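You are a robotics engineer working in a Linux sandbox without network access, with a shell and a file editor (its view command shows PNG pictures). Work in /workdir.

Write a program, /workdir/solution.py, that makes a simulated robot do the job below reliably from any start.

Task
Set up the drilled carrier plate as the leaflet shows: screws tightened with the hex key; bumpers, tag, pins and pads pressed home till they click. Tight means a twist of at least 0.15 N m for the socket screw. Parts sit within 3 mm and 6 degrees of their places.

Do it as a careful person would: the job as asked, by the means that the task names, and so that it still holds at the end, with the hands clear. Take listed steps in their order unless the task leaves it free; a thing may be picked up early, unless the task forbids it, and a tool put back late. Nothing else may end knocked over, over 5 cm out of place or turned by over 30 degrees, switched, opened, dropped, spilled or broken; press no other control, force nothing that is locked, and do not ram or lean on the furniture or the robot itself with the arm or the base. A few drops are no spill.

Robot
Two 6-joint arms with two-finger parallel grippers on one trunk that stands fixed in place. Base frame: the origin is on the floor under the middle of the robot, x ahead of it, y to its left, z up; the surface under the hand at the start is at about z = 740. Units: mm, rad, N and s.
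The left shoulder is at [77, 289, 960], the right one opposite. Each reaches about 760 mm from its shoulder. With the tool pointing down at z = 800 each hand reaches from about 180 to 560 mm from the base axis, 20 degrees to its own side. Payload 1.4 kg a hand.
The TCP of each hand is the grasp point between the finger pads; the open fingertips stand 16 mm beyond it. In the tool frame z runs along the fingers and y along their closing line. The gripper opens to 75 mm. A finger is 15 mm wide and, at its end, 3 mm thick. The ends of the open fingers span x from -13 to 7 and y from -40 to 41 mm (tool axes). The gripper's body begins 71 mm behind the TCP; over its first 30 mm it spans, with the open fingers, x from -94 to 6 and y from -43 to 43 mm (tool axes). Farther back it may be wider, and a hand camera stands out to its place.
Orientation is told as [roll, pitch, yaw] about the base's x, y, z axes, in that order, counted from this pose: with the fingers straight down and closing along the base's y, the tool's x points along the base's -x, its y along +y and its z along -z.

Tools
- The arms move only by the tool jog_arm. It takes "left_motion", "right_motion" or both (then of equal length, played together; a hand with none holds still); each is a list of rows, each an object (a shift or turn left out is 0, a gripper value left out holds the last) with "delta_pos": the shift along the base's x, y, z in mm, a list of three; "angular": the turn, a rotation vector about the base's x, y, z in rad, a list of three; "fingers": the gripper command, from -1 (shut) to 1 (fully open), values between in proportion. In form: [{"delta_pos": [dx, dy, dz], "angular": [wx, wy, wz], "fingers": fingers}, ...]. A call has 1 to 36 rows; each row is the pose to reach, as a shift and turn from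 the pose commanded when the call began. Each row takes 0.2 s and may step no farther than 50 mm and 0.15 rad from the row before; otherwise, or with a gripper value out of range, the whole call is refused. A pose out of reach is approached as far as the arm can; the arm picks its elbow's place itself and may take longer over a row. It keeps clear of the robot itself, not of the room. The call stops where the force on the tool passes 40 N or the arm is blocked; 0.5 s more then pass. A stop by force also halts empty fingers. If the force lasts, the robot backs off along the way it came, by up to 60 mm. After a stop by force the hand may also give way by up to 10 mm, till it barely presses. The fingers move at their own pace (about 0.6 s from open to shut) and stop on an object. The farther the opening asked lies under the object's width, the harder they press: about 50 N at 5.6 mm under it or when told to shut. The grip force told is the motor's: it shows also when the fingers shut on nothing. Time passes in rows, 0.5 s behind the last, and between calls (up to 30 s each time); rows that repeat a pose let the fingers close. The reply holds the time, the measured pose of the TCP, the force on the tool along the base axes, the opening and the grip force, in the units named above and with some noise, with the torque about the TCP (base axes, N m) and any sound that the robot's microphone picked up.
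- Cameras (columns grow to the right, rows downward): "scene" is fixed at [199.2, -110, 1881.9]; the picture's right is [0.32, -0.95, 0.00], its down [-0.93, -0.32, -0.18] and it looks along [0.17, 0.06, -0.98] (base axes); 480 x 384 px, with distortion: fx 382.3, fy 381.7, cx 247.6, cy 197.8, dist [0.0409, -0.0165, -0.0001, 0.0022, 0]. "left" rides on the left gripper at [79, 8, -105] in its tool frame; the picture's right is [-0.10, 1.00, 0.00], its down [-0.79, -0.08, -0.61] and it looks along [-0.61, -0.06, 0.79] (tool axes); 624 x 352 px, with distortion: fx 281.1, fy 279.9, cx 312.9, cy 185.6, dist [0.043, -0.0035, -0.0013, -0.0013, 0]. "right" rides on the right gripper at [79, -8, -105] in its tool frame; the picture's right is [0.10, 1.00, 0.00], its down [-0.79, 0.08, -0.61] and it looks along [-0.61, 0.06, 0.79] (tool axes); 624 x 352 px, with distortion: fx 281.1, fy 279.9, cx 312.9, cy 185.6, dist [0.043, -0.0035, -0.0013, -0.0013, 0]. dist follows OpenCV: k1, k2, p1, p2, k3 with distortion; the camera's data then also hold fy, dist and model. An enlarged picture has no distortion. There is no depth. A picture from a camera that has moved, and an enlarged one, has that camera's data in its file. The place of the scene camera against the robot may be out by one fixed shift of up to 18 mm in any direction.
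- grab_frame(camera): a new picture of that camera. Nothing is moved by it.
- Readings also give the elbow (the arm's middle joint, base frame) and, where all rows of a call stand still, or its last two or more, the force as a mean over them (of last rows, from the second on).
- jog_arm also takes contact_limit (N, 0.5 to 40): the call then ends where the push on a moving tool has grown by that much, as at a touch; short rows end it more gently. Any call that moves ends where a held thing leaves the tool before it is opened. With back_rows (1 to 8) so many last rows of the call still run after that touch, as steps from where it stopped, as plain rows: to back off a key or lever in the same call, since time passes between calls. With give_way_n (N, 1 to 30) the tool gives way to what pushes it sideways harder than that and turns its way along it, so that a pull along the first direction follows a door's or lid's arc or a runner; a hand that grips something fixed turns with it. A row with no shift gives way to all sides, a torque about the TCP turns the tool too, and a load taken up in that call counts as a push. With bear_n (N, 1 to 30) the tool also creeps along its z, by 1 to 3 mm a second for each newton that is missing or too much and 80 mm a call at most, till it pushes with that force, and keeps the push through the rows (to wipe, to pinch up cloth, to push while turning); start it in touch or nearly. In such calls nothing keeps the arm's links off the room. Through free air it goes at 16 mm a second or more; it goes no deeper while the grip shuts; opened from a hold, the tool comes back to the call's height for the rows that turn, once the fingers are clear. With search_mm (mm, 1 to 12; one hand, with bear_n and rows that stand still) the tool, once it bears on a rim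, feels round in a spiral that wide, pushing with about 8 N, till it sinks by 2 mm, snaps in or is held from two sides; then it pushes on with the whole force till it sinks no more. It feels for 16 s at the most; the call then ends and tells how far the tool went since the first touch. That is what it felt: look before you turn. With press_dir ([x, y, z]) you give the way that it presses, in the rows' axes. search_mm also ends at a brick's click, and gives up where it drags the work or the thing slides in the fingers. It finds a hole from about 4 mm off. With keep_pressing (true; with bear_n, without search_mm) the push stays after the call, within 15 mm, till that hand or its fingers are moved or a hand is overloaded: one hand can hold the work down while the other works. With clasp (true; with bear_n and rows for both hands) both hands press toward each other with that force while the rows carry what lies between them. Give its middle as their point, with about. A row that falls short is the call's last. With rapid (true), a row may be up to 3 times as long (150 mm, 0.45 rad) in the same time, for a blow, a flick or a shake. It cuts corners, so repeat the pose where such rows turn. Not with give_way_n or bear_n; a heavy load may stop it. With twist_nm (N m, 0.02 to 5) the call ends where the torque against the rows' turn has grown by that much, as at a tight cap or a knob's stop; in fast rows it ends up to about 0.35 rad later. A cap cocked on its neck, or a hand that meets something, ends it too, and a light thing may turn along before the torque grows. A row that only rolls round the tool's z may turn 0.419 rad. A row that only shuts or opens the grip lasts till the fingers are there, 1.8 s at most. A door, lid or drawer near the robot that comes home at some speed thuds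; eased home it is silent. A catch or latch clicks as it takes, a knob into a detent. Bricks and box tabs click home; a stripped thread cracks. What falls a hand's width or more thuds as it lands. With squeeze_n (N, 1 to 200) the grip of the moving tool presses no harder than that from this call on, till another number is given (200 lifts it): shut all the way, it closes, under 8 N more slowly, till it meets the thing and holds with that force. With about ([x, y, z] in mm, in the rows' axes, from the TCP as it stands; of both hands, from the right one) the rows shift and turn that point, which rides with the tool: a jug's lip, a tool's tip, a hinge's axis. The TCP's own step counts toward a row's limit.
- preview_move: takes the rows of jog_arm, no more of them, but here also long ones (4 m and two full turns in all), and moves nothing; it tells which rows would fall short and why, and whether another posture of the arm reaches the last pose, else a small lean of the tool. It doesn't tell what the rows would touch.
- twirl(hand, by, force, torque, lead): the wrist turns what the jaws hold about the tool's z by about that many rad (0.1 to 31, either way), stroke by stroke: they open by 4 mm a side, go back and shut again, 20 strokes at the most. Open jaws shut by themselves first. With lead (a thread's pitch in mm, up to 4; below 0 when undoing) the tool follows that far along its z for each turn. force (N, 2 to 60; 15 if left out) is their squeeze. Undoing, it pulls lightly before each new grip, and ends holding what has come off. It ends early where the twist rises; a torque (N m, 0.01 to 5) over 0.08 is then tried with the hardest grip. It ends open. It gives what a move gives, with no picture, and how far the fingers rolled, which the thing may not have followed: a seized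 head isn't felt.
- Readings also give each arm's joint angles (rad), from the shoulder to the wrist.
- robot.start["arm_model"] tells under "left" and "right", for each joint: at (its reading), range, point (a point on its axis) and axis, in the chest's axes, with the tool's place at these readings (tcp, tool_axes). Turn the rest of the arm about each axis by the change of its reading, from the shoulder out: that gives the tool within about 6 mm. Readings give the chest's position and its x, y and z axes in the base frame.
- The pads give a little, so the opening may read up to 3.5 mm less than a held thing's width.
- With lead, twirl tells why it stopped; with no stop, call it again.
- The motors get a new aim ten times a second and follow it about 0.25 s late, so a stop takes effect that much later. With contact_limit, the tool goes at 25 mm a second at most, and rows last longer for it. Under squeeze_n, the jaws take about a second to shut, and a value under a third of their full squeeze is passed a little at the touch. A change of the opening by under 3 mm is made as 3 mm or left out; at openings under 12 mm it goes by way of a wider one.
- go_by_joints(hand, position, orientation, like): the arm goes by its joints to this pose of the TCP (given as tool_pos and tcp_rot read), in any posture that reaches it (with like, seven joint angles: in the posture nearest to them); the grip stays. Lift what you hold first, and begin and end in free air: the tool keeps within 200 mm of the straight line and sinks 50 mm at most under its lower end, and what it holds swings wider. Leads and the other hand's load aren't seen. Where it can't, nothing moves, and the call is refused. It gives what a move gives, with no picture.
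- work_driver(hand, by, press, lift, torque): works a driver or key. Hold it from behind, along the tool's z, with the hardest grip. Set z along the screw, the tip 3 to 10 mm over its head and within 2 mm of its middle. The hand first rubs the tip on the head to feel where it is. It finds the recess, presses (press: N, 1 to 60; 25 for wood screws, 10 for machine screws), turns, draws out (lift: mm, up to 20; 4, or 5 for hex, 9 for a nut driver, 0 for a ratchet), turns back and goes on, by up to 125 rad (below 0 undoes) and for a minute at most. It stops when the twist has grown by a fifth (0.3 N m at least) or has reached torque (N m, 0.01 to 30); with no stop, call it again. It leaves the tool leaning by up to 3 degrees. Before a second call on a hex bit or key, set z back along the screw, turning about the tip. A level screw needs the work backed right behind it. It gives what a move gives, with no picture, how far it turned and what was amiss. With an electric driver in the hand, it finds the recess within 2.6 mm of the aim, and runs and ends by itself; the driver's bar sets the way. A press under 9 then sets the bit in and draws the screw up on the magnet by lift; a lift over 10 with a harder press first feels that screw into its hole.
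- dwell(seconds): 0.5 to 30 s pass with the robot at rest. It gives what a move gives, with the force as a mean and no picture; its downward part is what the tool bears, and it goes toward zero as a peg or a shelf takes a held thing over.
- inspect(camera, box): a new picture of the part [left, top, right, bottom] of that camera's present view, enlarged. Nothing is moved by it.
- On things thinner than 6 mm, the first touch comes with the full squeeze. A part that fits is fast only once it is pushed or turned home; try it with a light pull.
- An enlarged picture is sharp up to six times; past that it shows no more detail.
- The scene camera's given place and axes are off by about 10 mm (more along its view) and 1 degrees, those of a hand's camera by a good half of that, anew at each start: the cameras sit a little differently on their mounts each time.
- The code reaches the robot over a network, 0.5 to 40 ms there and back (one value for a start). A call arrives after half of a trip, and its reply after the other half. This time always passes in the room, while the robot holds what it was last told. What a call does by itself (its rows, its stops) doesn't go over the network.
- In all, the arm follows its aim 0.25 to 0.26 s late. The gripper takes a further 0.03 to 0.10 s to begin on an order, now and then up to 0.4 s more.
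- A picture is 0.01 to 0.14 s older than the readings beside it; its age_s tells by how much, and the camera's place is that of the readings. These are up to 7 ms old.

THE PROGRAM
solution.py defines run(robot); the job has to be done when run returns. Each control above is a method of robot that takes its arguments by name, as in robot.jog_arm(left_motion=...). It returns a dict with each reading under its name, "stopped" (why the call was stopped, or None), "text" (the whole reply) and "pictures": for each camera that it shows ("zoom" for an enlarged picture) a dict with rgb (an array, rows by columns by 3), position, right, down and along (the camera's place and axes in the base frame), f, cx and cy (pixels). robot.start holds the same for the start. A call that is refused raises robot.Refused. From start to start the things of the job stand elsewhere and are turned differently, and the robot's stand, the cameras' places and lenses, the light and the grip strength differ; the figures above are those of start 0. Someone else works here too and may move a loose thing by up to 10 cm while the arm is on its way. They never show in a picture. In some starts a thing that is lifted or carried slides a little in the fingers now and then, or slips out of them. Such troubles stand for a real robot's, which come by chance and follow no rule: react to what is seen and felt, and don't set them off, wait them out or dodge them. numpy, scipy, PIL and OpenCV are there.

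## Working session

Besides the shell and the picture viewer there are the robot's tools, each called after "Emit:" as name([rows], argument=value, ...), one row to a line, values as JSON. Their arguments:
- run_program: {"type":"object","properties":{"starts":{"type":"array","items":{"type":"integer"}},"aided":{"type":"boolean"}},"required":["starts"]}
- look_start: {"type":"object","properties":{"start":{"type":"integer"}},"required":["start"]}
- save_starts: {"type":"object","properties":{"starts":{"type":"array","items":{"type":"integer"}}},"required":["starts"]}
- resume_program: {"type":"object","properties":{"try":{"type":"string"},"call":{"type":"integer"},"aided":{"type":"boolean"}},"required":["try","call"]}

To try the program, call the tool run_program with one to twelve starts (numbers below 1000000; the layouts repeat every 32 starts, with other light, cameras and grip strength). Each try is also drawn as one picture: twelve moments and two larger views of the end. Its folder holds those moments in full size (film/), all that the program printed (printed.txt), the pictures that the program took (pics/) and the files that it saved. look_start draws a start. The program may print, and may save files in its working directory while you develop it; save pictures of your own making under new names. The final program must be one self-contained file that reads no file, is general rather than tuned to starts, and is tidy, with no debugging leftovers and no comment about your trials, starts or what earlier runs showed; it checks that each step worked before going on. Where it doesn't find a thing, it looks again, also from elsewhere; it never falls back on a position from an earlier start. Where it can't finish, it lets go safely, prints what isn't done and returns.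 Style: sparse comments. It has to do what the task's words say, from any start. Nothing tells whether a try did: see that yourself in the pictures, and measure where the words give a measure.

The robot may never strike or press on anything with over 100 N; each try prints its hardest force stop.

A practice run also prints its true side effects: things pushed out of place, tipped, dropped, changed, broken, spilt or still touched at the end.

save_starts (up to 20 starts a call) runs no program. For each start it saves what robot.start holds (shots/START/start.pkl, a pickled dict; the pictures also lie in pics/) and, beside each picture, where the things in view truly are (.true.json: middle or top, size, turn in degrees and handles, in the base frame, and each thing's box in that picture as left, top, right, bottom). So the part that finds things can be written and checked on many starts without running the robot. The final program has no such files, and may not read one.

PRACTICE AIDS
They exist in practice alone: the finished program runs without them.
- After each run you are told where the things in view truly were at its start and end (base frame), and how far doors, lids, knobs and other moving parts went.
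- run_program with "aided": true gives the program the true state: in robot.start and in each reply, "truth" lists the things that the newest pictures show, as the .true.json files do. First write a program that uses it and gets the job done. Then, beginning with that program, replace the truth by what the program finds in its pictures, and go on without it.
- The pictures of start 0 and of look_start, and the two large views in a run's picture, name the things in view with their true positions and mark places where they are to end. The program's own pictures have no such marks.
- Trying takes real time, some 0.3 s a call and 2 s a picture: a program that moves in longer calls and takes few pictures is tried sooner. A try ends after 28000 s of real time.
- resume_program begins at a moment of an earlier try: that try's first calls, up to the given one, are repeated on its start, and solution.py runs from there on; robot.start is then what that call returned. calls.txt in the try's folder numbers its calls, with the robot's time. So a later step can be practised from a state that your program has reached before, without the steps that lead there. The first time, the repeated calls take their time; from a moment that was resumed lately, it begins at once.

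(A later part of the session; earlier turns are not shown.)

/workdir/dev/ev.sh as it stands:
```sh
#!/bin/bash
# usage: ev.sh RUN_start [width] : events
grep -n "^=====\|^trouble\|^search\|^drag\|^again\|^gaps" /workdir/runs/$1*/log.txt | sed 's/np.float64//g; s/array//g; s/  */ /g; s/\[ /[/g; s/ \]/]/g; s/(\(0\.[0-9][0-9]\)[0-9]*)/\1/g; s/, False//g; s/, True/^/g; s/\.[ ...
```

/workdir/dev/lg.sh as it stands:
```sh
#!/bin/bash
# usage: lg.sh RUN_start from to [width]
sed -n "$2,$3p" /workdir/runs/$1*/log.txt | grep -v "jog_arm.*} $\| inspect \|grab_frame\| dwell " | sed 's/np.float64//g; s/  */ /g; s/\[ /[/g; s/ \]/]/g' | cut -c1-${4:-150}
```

```bash
cd /workdir/dev; bash lg.sh 030_start129 1690 1790 150 | grep -v "^\[v"; echo ------; bash lg.sh 030_start148 850 885 150 | grep -v "^\[v"; echo -----; grep -n "thud\|STOPTEXT" ../runs/030_start139/log.txt | cut -c1-200 | head -5
```

```text
===== corner 2 bumper [('right', False, 28, 15)] lean 15.0 0.97 t 1474.9
examine bumper 0.88 0.92 113 [0.29 1.02 1.45] [-0.13 0.12]
examine bumper 0.89 0.92 113 [-0.27 -1.08 0.13] [-0.14 0.12]
miss [0.08 -0.53 -0.32 -0.1 0.09 0.08]
closed 24.8 28 21.3 [-0.19 -0.06 -0.2 -0.21 -0.24 -0.08]
held bumper 0.84 70 [-1.59 0.1 0.38 -0.05 0.71 -0.01]
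held bumper 0.8 70 [-0.13 -0.03 0.14 -0.09 0.1 0.01]
plate 0.69 341 [-0.51 0.28 1.16 -0.2 0.18 0.02]
held bumper 0.82 70 [0. -0.01 0.03 -0.02 -0.05 0.]
plate 0.7 288 [0.03 0.77 -0.38 0.01 0.02 0.13]
hover [0.25 0.67 19.28] [0. 0. 0.]
settled [0.1 -0.99 16.54]
touch [-1.2 -0.7 10.89]
push 2 [-1.12 -0.66 11.] [0.17 0.14] F [-1.5 -0.1 2.2] 24.8
push 4 [-1.38 -0.7 11.32] [0.2 0.15] F [-1.3 0.3 4.6] 24.8
push 7 [-1.39 -0.71 11.45] [0.09 0.13] F [0.6 0. 8.2] 24.8
held bumper 0.82 70 [-0.01 0. -0. -0.01 -0.04 0.]
plate 0.71 243 [-0.27 -0.21 1.07 0.12 0.03 0.1]
seen -1.07 -0.5 10.7
push 11 [-1.17 -0.41 10.8] [0.23 0.27] F [0.5 0.4 12.] 24.8
push 16 [-3.18 0.16 8.12] [0.67 0.05] F [-0.8 -1.2 15.9] 24.8
push 0 [-2.13 -0.03 6.14] [0.28 -0.14] F [-7.7 -0.9 -0.3] 24.8
slid 0.16 70 0.8 59
held bumper 0.8 59 [0.55 -0.02 -1.68 -0.11 -12.63 -0.]
plate 0.69 291 [0.27 1.01 -1.18 -0.08 -0.01 -0.06]
hover [3.12 -0.78 21.78] [0. 0. 0.]
settled [-28.71 -7.44 -0.81]
trouble a straight move leaves the reach of the arm
===== corner 3 bumper [('left', False, 28, 0)] lean 0.0 2.08 t 1525.5
slid 0.27 68 0.61 66
held bumper 0.61 66 [1.3 0.02 0.65 0.05 -24.69 0.04]
trouble a straight move leaves the reach of the arm
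===== corner 2 bumper [] lean 22.04 1.37 t 1538.0
held bumper 0.71 64 [-0.61 -0.13 0.29 -0.05 -7.58 -0.08]
plate 0.15 162 [-0.12 -0.06 2.83 0.04 0.13 -0.3]
held bumper 0.62 67 [0.17 -0.06 -0.21 -0.02 -2.26 -0.12]
plate 0.58 141 [-10.44 -2.84 1.06 1.1 -0.65 -2.32]
------
turn -68.22 [1.4 -0.51 -0.78] [1.21 -0.12 -0.59] [-0.02 -0.01 0.04] [-0.8 -0.6 3.6] 
turn -83.11 [1.33 -1.19 -0.63] [1.12 -0.41 -0.78] [0.01 -0.01 0.04] [-1.2 -0.1 4.7] 
turn -98.01 [1.45 -1.41 -0.52] [1.06 -0.95 -0.63] [-0.01 -0.04 0.06] [-0.2 -0.4 2.4] 
turn -112.11 [0.83 -1.35 -0.7] [1.16 -1.13 -0.52] [-0.06 -0.06 0.29] [-0.8 0.1 2.5] 
turn -115.0 [0.6 -1.52 -0.68] [0.66 -1.08 -0.7] [-0.04 -0.12 0.3] [-1.5 -0.2 3.] 
turn -117.86 [0.45 -1.61 -0.65] [0.48 -1.21 -0.68] [-0.07 -0.15 0.32] [-1. -0.1 3.4] 
turn -114.43 [0.56 -1.34 -0.78] [0.36 -1.29 1.85] [0.03 -0.01 -0.01] [0.9 -0.3 -0.7] 
turn -114.57 [-0.16 -0.9 -0.57] [0.45 -1.07 1.72] [-0.01 -0.05 0.02] [-0.8 0.8 -3.] 
turn -114.28 [0.41 -0.86 -0.13] [-0.13 -0.72 1.93] [-0.01 -0.04 0.] [0.2 0.9 -2.9] 
turn -115.43 [0.09 -0.83 -0.43] [0.33 -0.69 2.37] [-0.04 -0.01 0.08] [-0.7 -0.2 -4.2] 
turn -113.14 [0.83 -0.75 0.9] [0.08 -0.66 2.07] [0.03 0.01 0.] [0.3 -0.2 -1.2] 
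turn -114.28 [4.46 -2.31 8.24] [0.66 -0.6 3.4] [0.04 -0.02 0.05] [0.1 -0.3 -1.2] 
out [-0.28 0.21 17.11]
trouble a straight move leaves the reach of the arm
tighten [66.78 -115.]
held hex key 0.83 86 [0.13 -0. 0.65 -0.08 -0. 0.22]
tip 0.56 42 0.56 [0.35 -0.18 0.]
-----
1344:671 jog_arm 1180.4 w10.5 c100 {'left_motion': 24} heard: thud
1686:STOPTEXT t: 1532.2
2543:STOPTEXT t: 2101.6
2574:STOPTEXT t: 2104.7
2631:STOPTEXT t: 2156.5
```

```bash
cd /workdir/dev; ./ev.sh 030_start139 200 | sed -n 6,60p; grep -n "| stopped\|stopped in" ../runs/030_start139/log.txt | grep jog_arm | cut -c1-260
```

```text
754:gaps [6.5 6.01 5.49 4.98 4.5 4.02 3.54 3.04 2.61 2.1 1.63 1.2 0.79 0.35]
1343:search [539.7 19.44 778.] [] [(bumper, ([694, 6, 749.]), 0.94), (hex key, ([614, 17, 746.99]), 0.62)]
1348:trouble the bumper is not where it was
1360:search [694.43 6.52 750.] [] [(pad, ([711, -117, 746.78]), 0.89), (hex key, ([631, 35, 746.98]), 0.65), (bumper, ([712, 3, 748.97]), 0.88)]
1371:drag bumper left [-24.87 -60.05 0.] 54.12 [-0.7 2.09 -1.28]
1373:dragged [-25.93 -42.31 -16.35]
1383:search [686.07 -39.43 750.] [] [(pad, ([711, -117, 746.78]), 0.89), (hex key, ([631, 35, 746.98]), 0.65), (bumper, ([699, -16, 753.93]), 0.96)]
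1395:drag bumper left [-27.55 -66.52 0.] 48.47 [-2.64 2.88 -9.05]
1397:dragged [-32.83 -63.02 -10.86]
1407:search [667.03 -78. 750.] [] [(pad, ([711, -117, 746.78]), 0.89), (hex key, ([631, 35, 746.98]), 0.65), (bumper, ([699, -41, 754.]), 0.84)]
1408:===== rough bumper [(right, 21, 55)] lean 0 102.25 t 1298.5
1417:trouble the bumper is not where it was
1428:search [697.94 -41.04 750.] [] [(pad, ([711, -117, 746.78]), 0.89), (hex key, ([631, 35, 746.98]), 0.65), (bumper, ([699, -39, 753.95]), 0.98)]
1429:===== rough bumper [(right, 22, 55)] lean 0 102.44 t 1328.2
1438:trouble the bumper is not where it was
1448:search [697.02 -42.64 750.] [] [(pad, ([711, -117, 746.78]), 0.89), (hex key, ([631, 35, 746.98]), 0.65), (bumper, ([698, -38, 754.]), 0.90)]
1449:===== rough bumper [(right, 21, 55)] lean 0 102.12 t 1355.2
1458:trouble the bumper is not where it was
1469:search [696.39 -41.66 750.] [] [(pad, ([711, -117, 746.78]), 0.89), (hex key, ([631, 35, 746.98]), 0.65), (bumper, ([699, -36, 753.98]), 0.86)]
1470:===== rough bumper [(right, 21, 55)] lean 0 102.44 t 1386.5
1479:trouble the bumper is not where it was
1489:search [696.48 -41.94 750.] [] [(pad, ([711, -117, 746.78]), 0.89), (hex key, ([631, 35, 746.98]), 0.65), (bumper, ([699, -39, 754.]), 0.95)]
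1491:===== tag tag [(left, 28, 0)] lean 0.0 1.26 t 1414.3
1553:===== corner 4 bumper [(right, 28, 0)] lean 0.0 0.11 t 1453.6
1612:===== corner 2 bumper [(right, 28, 30)] lean 30.0 1.72 t 1489.1
1724:===== corner 3 bumper [(right, 28, 38)] lean 38.0 3.38 t 1536.1
1822:===== rough bumper [(right, 22, 55)] lean 0 102.39 t 1591.1
1831:trouble the bumper is not where it was
1843:search [696.64 -39.12 750.] [] [(pad, ([711, -117, 746.78]), 0.89), (hex key, ([631, 35, 746.98]), 0.65), (bumper, ([703, -40, 748.99]), 0.87)]
1844:===== corner 1 bumper [(right, 28, 55), (left, 28, 30)] lean 30.0 9.21 t 1628.7
1867:trouble the bumper is not where it was
1877:search [703.73 -36.74 750.] [] [(pad, ([711, -117, 746.78]), 0.89), (hex key, ([631, 35, 746.98]), 0.65), (bumper, ([696. , -42, 754.]), 0.84)]
1878:===== rough bumper [(right, 19, 52)] lean 0 102.33 t 1662.0
1921:search [367.96 -0.17 750.] [] [(bumper, ([369, -1, 754.01]), 0.79)]
1922:===== corner 1 bumper [(right, 28, 30), (left^, 28, 52)] lean 30.0 7.83 t 1715.1
2024:===== thin thin pin [(left, 20, 15)] lean 15.0 0.99 t 1790.6
2090:===== thick thick pin [(left, 24, 15), (right^, 16, 37)] lean 30.0 5.4 t 1827.3
2182:===== D gold post [(left, 20, 15)] lean 15.0 0.25 t 1891.6
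2239:===== E gold post [(left, 20, 30)] lean 30.0 1.03 t 1924.3
2326:===== A black post [(left, 20, 30)] lean 30.0 1.15 t 1969.5
2381:===== C black post [(left, 20, 38)] lean 38.0 3.12 t 2000.2
2438:===== E pad [(right, 24, 30)] lean 30.0 1.8 t 2034.0
2499:===== C pad [(right, 24, 38)] lean 38.0 3.08 t 2073.5
2597:trouble stopped in row 3 (right hand): the force on the tool passed its limit at 40 N (the readings are from after the stop); the commanded pose is now the measured one
2608:search [586.41 -34.34 778.] [] [(pad, ([711, -117, 746.78]), 0.89), (hex key, ([631, 35, 746.98]), 0.65)]
2609:again right 38.0
2742:===== D pad [(right, 24, 38)] lean 38.0 3.1 t 2171.4
2828:===== A pad [(right, 24, 50), (left, 24, 30)] lean 30.0 7.89 t 2208.2
2873:===== A pad [] lean 36.55 1.45 t 2248.9
1711:862 jog_arm 1532.2 w8.4 c129 {'right_motion': 6} heard: snap | stops so far: 1 | stopped in row 6 (right hand): the arm was blocked; the commanded pose is now the measured one
2568:1286 jog_arm 2101.6 w9.9 c169 {'right_motion': 6} heard: snap | stops so far: 2 | stopped in row 6 (right hand): the arm was blocked; the commanded pose is now the measured one
2596:1289 jog_arm 2104.7 w3.2 c169 {'right_motion': 6} stops so far: 3, the hardest at 40 N | stopped in row 3 (right hand): the force on the tool passed its limit at 40 N (the readings are from after the stop); the commanded pose is now the measured one
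2655:1312 jog_arm 2156.5 w6.2 c171 {'right_motion': 6} stops so far: 4, the hardest at 40 N | stopped in row 6 (right hand): the arm was blocked; the commanded pose is now the measured one
2681:1313 jog_arm 2160.5 w12.0 c171 {'right_motion': 15} stops so far: 5, the hardest at 40 N | stopped in row 15 (right hand): the arm was blocked; the commanded pose is now the measured one
2705:1314 jog_arm 2164.2 w10.3 c171 {'right_motion': 17} stops so far: 6, the hardest at 40 N | stopped in row 16 (right hand): the arm was blocked; the commanded pose is now the measured one
2729:1315 jog_arm 2167.7 w14.4 c171 {'right_motion': 20} stops so far: 7, the hardest at 40 N | stopped in row 16 (right hand): the arm was blocked; the commanded pose is now the measured one
2815:1346 jog_arm 2204.5 w9.3 c173 {'right_motion': 6} heard: snap | stops so far: 8, the hardest at 40 N | stopped in row 6 (right hand): the arm was blocked; the commanded pose is now the measured one
```

```bash
cd /workdir/dev; sed -n 2520,2741p ../runs/030_start139/log.txt | grep -v "^left_\|^right_[efgt]\|^chest\| inspect \|grab_frame\|joints allow\|^\[v\|^stopped in\|^STOPTEXT\|^stops so\|^heard" | sed 's/np.float64//g; s/  */ /g; s/\[ /[/g; s/ \]/]/g' | cut -c1-150; grep -n "right_tool_pos\|right_tcp_rot" ../runs/030_start139/log.txt | cut -c1-100
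```

```text
held pad 0.68 62 [-0.19 0.02 0.36 0.08 0.33 -0.06]
plate 0.81 326 [0.17 -2.22 -0.99 -0.04 -0.07 0.05]
1278 jog_arm 2090.8 w2.9 c169 {'right_motion': 4} 
held pad 0.62 65 [-0.04 -0. 0.02 0.02 -0.1 -0.01]
plate 0.82 275 [-0.28 1.21 -0.4 0.07 0.03 0.11]
hover [-1.66 -2.64 10.12] [0. 0. 0.]
1281 jog_arm 2091.9 w2.1 c169 {'right_motion': 2} 
settled [-0.18 -0.27 11.41]
1282 jog_arm 2094.1 w3.7 c169 {'right_motion': 8} 
touch [0.5 -0.38 7.9]
1283 jog_arm 2095.6 w5.4 c169 {'right_motion': 5} 
push 2 [-1.8 -1.02 2.51] [0.79 0.33] F [-0.2 0.3 1.8] 23.0
1284 jog_arm 2097.7 w7.3 c169 {'right_motion': 8} 
push 8 [0.41 0.73 1.89] [-0.33 -0.51] F [1.6 1. 9.] 23.0
1285 jog_arm 2099.4 w7.8 c169 {'right_motion': 6} 
push 12 [-0.4 1.19 1.48] [0.04 -0.35] F [1.9 0.7 14.1] 23.0
right_wrist_force: [1.5, 0.2, -1.9]
right_mean force: [-0.36, -0.98, 15.11]
right_joint angles: [0.525, 1.016, 0.0, 0.962, 0.553, 1.878, 0.429]
1286 jog_arm 2101.6 w9.9 c169 {'right_motion': 6} heard: snap | stops so far: 2 | stopped in row 6 (right hand): the arm was blocked; the commanded po
push 16 [2.94 0.26 1.46] [-0.8 -0.09] F [1.5 0.2 -1.9] 23.0
pressed 20 heard: snap [2.94 0.26 1.46]
1287 jog_arm 2102.7 w5.0 c169 {'right_motion': 3} 
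push 0 [1.91 1.21 0.26] [-0.31 -0.07] F [0.2 0.1 0.8] 23.0
1288 jog_arm 2103.7 w4.8 c169 {'right_motion': 1, 'squeeze_n': 200} 
right_wrist_force: [0.9, 0.5, 0.1]
right_joint angles: [0.524, 1.019, 0.0, 0.953, 0.593, 1.862, 0.419]
1289 jog_arm 2104.7 w3.2 c169 {'right_motion': 6} stops so far: 3, the hardest at 40 N | stopped in row 3 (right hand): the force on the tool passed i
trouble stopped in row 3 (right hand): the force on the tool passed its limit at 40 N (the readings are from after the stop); the commanded pose is no
1290 dwell 2105.9 w0.8 c169 {'seconds': 0.7} stops so far: 3, the hardest at 40 N
1291 jog_arm 2110.6 w3.0 c169 {'right_motion': 20} 
1292 jog_arm 2116.5 w6.7 c170 {'right_motion': 26} 
1294 jog_arm 2122.5 w6.9 c170 {'right_motion': 26} 
1295 jog_arm 2128.5 w7.0 c170 {'left_motion': 27} 
1297 jog_arm 2130.8 w2.5 c170 {'left_motion': 7} 
doubtful []
search [586.41 -34.34 778.] [] [('pad', array([711.19, -117.75, 746.78]), (0.8944103730431998)), ('hex key', array([631.26, 35.79, 746.98]), (0.654101
again right 38.0
1299 jog_arm 2137.4 w4.4 c171 {'left_motion': 28} 
1300 jog_arm 2141.9 w4.2 c171 {'right_motion': 19} 
examine pad 0.74 0.92 97 [0.15 -2.24 -1.23] [0.26 0.06]
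1302 jog_arm 2143.3 w1.6 c171 {'right_motion': 4} 
examine pad 0.71 0.92 98 [-0.01 0.14 0.04] [0.15 0.05]
1304 jog_arm 2144.9 w1.4 c171 {'right_motion': 5} 
1305 jog_arm 2145.8 w0.8 c171 {'right_motion': 2} 
1306 jog_arm 2146.7 w0.7 c171 {'right_motion': 2} 
1307 jog_arm 2147.6 w0.9 c171 {'right_motion': 2} 
1308 jog_arm 2148.6 w0.7 c171 {'right_motion': 2} 
miss [1.25 -0.11 1.29 0.04 0.11 0.08]
1309 jog_arm 2150.3 w2.6 c171 {'right_motion': 1, 'squeeze_n': 25} 
closed 23.0 24 23.0 [-1.05 -0.14 -1.33 -0.08 0.06 -0.05]
1310 jog_arm 2152.6 w7.0 c171 {'right_motion': 9} 
push 8 [0.4 1.03 1.12] [-0.01 -0.33] F [-0.2 -2.1 7.8] 23.0
1311 jog_arm 2154.3 w4.7 c171 {'right_motion': 6} 
push 12 [-1.15 -0.06 0.74] [0.32 0.03] F [2.3 1.5 12.6] 23.0
right_wrist_force: [1.8, 0.4, 0.8]
right_mean force: [-2.58, -1.61, 16.84]
right_joint angles: [0.525, 1.047, 0.0, 0.897, 0.6, 1.887, 0.429]
1312 jog_arm 2156.5 w6.2 c171 {'right_motion': 6} stops so far: 4, the hardest at 40 N | stopped in row 6 (right hand): the arm was blocked; the comma
push 16 [1.71 -0.59 1.28] [-0.11 0.36] F [1.8 0.4 0.8] 23.0
right_wrist_force: [0.4, 1.1, 0.1]
right_mean force: [-0.54, -0.26, 22.14]
right_joint angles: [0.525, 1.063, 0.0, 0.869, 0.623, 1.883, 0.419]
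1313 jog_arm 2160.5 w12.0 c171 {'right_motion': 15} stops so far: 5, the hardest at 40 N | stopped in row 15 (right hand): the arm was blocked; the co
push 20 [1.21 -0.38 -0.08] [0.46 0.73] F [0.4 1.1 0.1] 23.0
right_wrist_force: [-4.9, -2.4, 0.4]
right_joint angles: [0.525, 1.058, 0.0, 0.88, 0.625, 1.881, 0.424]
1314 jog_arm 2164.2 w10.3 c171 {'right_motion': 17} stops so far: 6, the hardest at 40 N | stopped in row 16 (right hand): the arm was blocked; the co
push 24 [-0.72 -1.1 -1.09] [0.91 0.82] F [-4.9 -2.4 0.4] 23.0
right_wrist_force: [-5.0, -3.7, 0.0]
right_joint angles: [0.524, 1.075, 0.0, 0.845, 0.654, 1.883, 0.422]
1315 jog_arm 2167.7 w14.4 c171 {'right_motion': 20} stops so far: 7, the hardest at 40 N | stopped in row 16 (right hand): the arm was blocked; the co
push 30 [-0.83 -1.47 -1.24] [1.36 1.16] F [-5. -3.7 0.] 23.0
pressed 30 [-0.83 -1.47 -1.24]
1316 jog_arm 2168.8 w5.2 c171 {'right_motion': 3} 
push 0 [-1.19 -1.8 -1.41] [0.91 0.94] F [2.7 0.8 2.1] 23.0
1317 jog_arm 2169.8 w2.5 c171 {'right_motion': 1, 'squeeze_n': 200} 
1318 jog_arm 2171.4 w1.4 c171 {'right_motion': 5} 
plate 0.88 154 [-0.33 -1.3 -0.24 0.02 0.13 0.16]
seated 0.63 98 0.9 [-0.05 0.06 -0.07 -0.2 0.23 0.]
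CK seat call 1320 t 2171.4 cpu 172
1696:right_tool_pos: [617.0, -84.4, 789.6]
1697:right_tcp_rot: [0.01, -0.532, 0.26]
2553:right_tool_pos: [593.2, -29.3, 839.5]
2554:right_tcp_rot: [0.019, -0.675, -0.009]
2583:right_tool_pos: [586.5, -31.8, 835.7]
2584:right_tcp_rot: [0.002, -0.639, 0.017]
2641:right_tool_pos: [595.5, -29.0, 839.1]
2642:right_tcp_rot: [0.0, -0.667, -0.002]
2667:right_tool_pos: [595.4, -29.3, 837.8]
2668:right_tcp_rot: [-0.01, -0.657, 0.014]
2692:right_tool_pos: [593.4, -29.5, 836.8]
2693:right_tcp_rot: [-0.01, -0.649, 0.011]
2716:right_tool_pos: [593.8, -30.6, 836.7]
2717:right_tcp_rot: [-0.019, -0.641, 0.016]
2800:right_tool_pos: [499.5, 129.5, 820.5]
2801:right_tcp_rot: [0.012, -0.67, 0.51]
```

```bash
cd /workdir; cat src/e_plate.py; cat dev/t112.py | head -30; sed -n 55,135p dev/mock.py
```

```text
# ---------------------------------------------------------------- finding the plate

TABLE = 740.0
PLATE_TOP = TABLE + PLATE_HEIGHT


def level(M, z):
    return frame(rz(heading(M[:3, 0])), (M[0, 3], M[1, 3], z))


def own_hand(view):
    return [(view.hand, view.tool, 2)]


def plate_pivot(view, plate):
    """The middle of the part of the plate that the view shows."""
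    rows = visible_edges(PLATE, plate, view, view.pose, own_hand(view))
    return shift(rows[:, :3].mean(0)) if len(rows) > 120 else None


def fit_plate(view, plate, doubts):
    found = None
    for mm, rad in doubts:
        pivot = plate_pivot(view, plate)
        if pivot is None:
            return None
        found = fit(PLATE, plate, [(view, view.pose)], [mm] * 3 + [rad] * 3, plate @ pivot, own_hand)
        found.view, found.pivot, plate = view, pivot, found.pose
    return found if found.score > 0.5 and found.count > 120 else None


def find_plate(views):
    """Look for the red stripe, and fit the plate beside it."""
    guesses = []
    for view in views:
        r, g, b = view.blurred(1).transpose(2, 0, 1) + 3
        _, labels, stats, _ = cv2.connectedComponentsWithStats(np.uint8((g < 0.55 * r) & (b < 0.55 * r) & (b > 0.65 * g) & (r > 25)))
        for i in np.flatnonzero(stats[:, 4] > 60)[1:]:
            P = view.on_level(np.argwhere(labels == i)[:, ::-1], PLATE_TOP)
            middle, size, turn = cv2.minAreaRect(np.float32(P[:, :2]))
            if 50 < max(size) < 270 and min(size) < 22:
                stripe, hidden = frame(rz(np.radians(turn + 90 * (size[0] > size[1]))), (*middle, PLATE_TOP)), max(200 - max(size), 0)
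                guesses += [(abs(max(size) - 200) + norm(view.pose[:2, 3] - middle) / 10, view, stripe @ shift(0, along, 0))
                            for along in ((-hidden / 2, hidden / 2) if hidden > 20 else (0,))]
    fits = []
    for _, view, stripe in sorted(guesses, key=lambda guess: guess[0])[:24]:
        fits += filter(None, (fit_plate(view, stripe @ frame(rz(flip)) @ shift(82, 0, 0), ((12, 0.045), (4, 0.02))) for flip in (0, np.pi)))
        if len(fits) > 2:
            break
    return max(fits, key=lambda found: found.score * min(found.count, 500), default=None)


def learn_arms(arms, views):
    """Calibrate the arms on all views that show the plate, and return the plate's pose."""
    plate = None
    for arm in arms:
        own = [view for view in views if view.arm is arm]
        first = find_plate(own)
        if first is None:
            raise Trouble(f'the {arm.name} camera does not find the plate')
        arm.add_sighting(first.view, first, first.pivot)
        plate = calibrate(arms, level(first.pose, PLATE_TOP) if plate is None else plate)
        for view in sorted(own, key=lambda view: norm(view.joints - first.view.joints))[1:]:
            arm.place(view)
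            found = fit_plate(view, plate, ((7, 0.025), (2, 0.01)))
            if found:
                arm.add_sighting(view, found, found.pivot)
                plate = calibrate([arm], plate, fixed=arm is not arms[0])
    plate = calibrate(arms, plate)
    for view in views:
        view.arm.place(view)
    return plate
import re,glob,numpy as np
np.set_printoptions(precision=2,suppress=True,linewidth=200)
for f in sorted(glob.glob('/workdir/runs/030_*/log.txt')+glob.glob('/workdir/runs/027_*/log.txt')):
    R=[]
    for i,l in enumerate(open(f)):
        m=re.match(r'plate (\S+) (\d+) \[(.*)\]',l)
        if m: R.append([i+1,float(m[1]),int(m[2]),*map(float,m[3].split())])
    R=np.array(R)
    if not len(R): continue
    xy=np.hypot(R[:,3],R[:,4])
    print(f.split('/')[3],len(R),'score',np.percentile(R[:,1],[0,2,10]),'xy',np.percentile(xy,[90,98,100]),'yaw',np.percentile(abs(R[:,8]),[90,98,100]),'n<.5',(R[:,1]<.5).sum())
        if seat.kind is not KEY and chance(.5): to=h
        M=shift(0,0,to-h)@M
        if seat.kind in CLICKING and to==0: self.link.heard+='heard: a snap'
    if joint_slack(self.solve(M))<0: S.coll[(where(),'limit','')]=-1
    if COLL: collide(self,[self.solve(M)],None)
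    self.goal=self.solve(M);self.glide([self.goal],rest=2)
Arm.bear=bear
class V: pass
def look(self,points=None,least=104):
    v=V();v.joints,v.arm,v.hand=self.goal,self,self.hand();self.place(v);S.pics+=1;return v
Arm.look=look
def mfit(shape,M,shots,sigma,pivot=None,blockers=(),search=True,colour=None):
    if blockers: blockers(shots[0][0])
    if chance(.5): print('   *nofit',where());return Fit(M,np.eye(6),.1,100)
    return Fit(M,np.eye(6),.9,100)
G['fit']=mfit;G['colour_fill']=lambda *a:1.;G['find_plate']=lambda views:None
World.coverage=lambda s,v,P:1.*(norm(P-v.pose[:3,3],axis=1)<420)
World.find_fixture=lambda s,v,k:[]
def find_missing(self,views,kinds=None):
    for t in S.all:
        if t not in self.things and len(self.all(t.kind))<t.kind.count:
            u=Thing(t.kind,S.drop.pop(t,t.pose));S.all[S.all.index(t)]=u;self.things.append(u)
World.find_missing=find_missing
def wrap_method(cls,name,pre):
    f=getattr(cls,name)
    def g(self,*a,**k): pre(self,*a,**k);return f(self,*a,**k)
    setattr(cls,name,g)
wrap_method(Handler,'grip',lambda s,arm,thing,leg,tool,o:setattr(S,'width',leg.width-1.5 if not chance() else 0.))
wrap_method(Fitter,'push',lambda s,arm,seat,*a:setattr(S,'seat',seat))
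def pre_tighten(s,arm,seat): S.seat,S.left=socket(seat),1.5
wrap_method(Screwer,'tighten',pre_tighten)
Handler.find_tip=lambda *a:None
def socket_angle(s,arm,seat): return S.rng.uniform(-.5,.5)
Screwer.socket_angle=socket_angle
_lk=Screwer.land_key
def land_key(s,arm,seat,turn,aim,wiggle):
    _lk(s,arm,seat,turn,aim,wiggle)
    z=seat.entry if norm(aim[:2])>.7 or chance(2) else seat.entry-(3.8 if wiggle else 10)
    arm.line(key_tool(arm,seat,turn,aim*(1,1,0)+z*EZ),learn=0)
Screwer.land_key=land_key
_mk=Screwer.move_key
def move_key(s,arm,seat,turn,place,press):
    was=heading((inv(seat.pose)@arm.pose()@arm.grip)[:3,0]);place=np.array(place,float)
    if press>0: place[2]=0;S.left-=wrap(was-turn)
    _mk(s,arm,seat,turn,place,press)
    s.link.reply[arm.name+'_torque']=[0,0,.04+1.3*max(0,-S.left) if press>0 else 0.]
Screwer.move_key=move_key
def pre_stroke(s,arm,screw,grasp,first,span): S.width=12.;S.sunk[screw]=S.sunk.get(screw,0)+.8*span*PITCH/6.283
wrap_method(Screwer,'stroke',pre_stroke)
_sh=Screwer.screw_height
def screw_height(s,arm,seat,doubt):
    _sh(s,arm,seat,doubt);S.z0.setdefault(seat.thing,seat.pose[2,3]);return S.z0[seat.thing]-S.sunk.get(seat.thing,0)-seat.pose[2,3]
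Screwer.screw_height=screw_height
if hasattr(Job,'drag'):
    wrap_method(Job,'drag',lambda s,*a:setattr(S,'width',0.))
_note=G['note']
def mnote(*a):
    if a[0]=='=====':
        legs=a[3]
        if len(legs)>2 or a[6]>8 or a[5]>44: S.routes.append(f"{a[2]}:"+''.join(('^' if l[1] else '_')+l[0][0]+str(l[3]) for l in legs)+f">{a[5]:.0f}={a[6]:.0f}")
    if a[0]=='drag': S.routes.append(f'DRAG {a[1]} {a[3].round()}')
    if a[0] not in('land','view'): _note(*a)
G['note']=mnote
for n in [int(a) for a in args] or range(32):
    W,arms=true_world(n);t0=time.time();W.ghosts=[]
    for t in W.all(SCREW): t.pose=shift(0,0,max(0,TABLE-apply(t.pose,SCREW.corners)[:,2].min()))@t.pose
    for t in W.all(KEY): t.pose=t.pose@shift(0,0,TABLE+BLOCK.height-KEY.stub-t.pose[2,3])
    job=Job.__new__(Job);job.link,job.arms,job.world,job.rng=arms[0].link,arms,W,np.random.default_rng(0)
    S.job,S.rng,S.calls,S.pics,S.coll,S.routes,S.sunk,S.z0,S.all,S.drop,S.seat=job,np.random.default_rng(n),0,0,{},[],{},{},list(W.things),{},None
    job.link.reply=dict(job.link.reply,t=0.)
    for a in arms: job.link.reply[a.name+'_torque']=[0,0,0]
    for a in arms: a.goal=a.command=a.motors=a.links=parked(a)
    job.survey=lambda:None
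    print(f'--- {n}',W.plate[:2,3].round(),flush=True)
    try: job.run()
    except Exception: traceback.print_exc(file=sys.stdout)
    print(f"    sim {job.link.reply['t']:.0f}s calls {S.calls} pics {S.pics} cpu {time.time()-t0:.0f}s",' '.join(S.routes))
    for k,v in S.coll.items(): print('    COLL',k,v)
```

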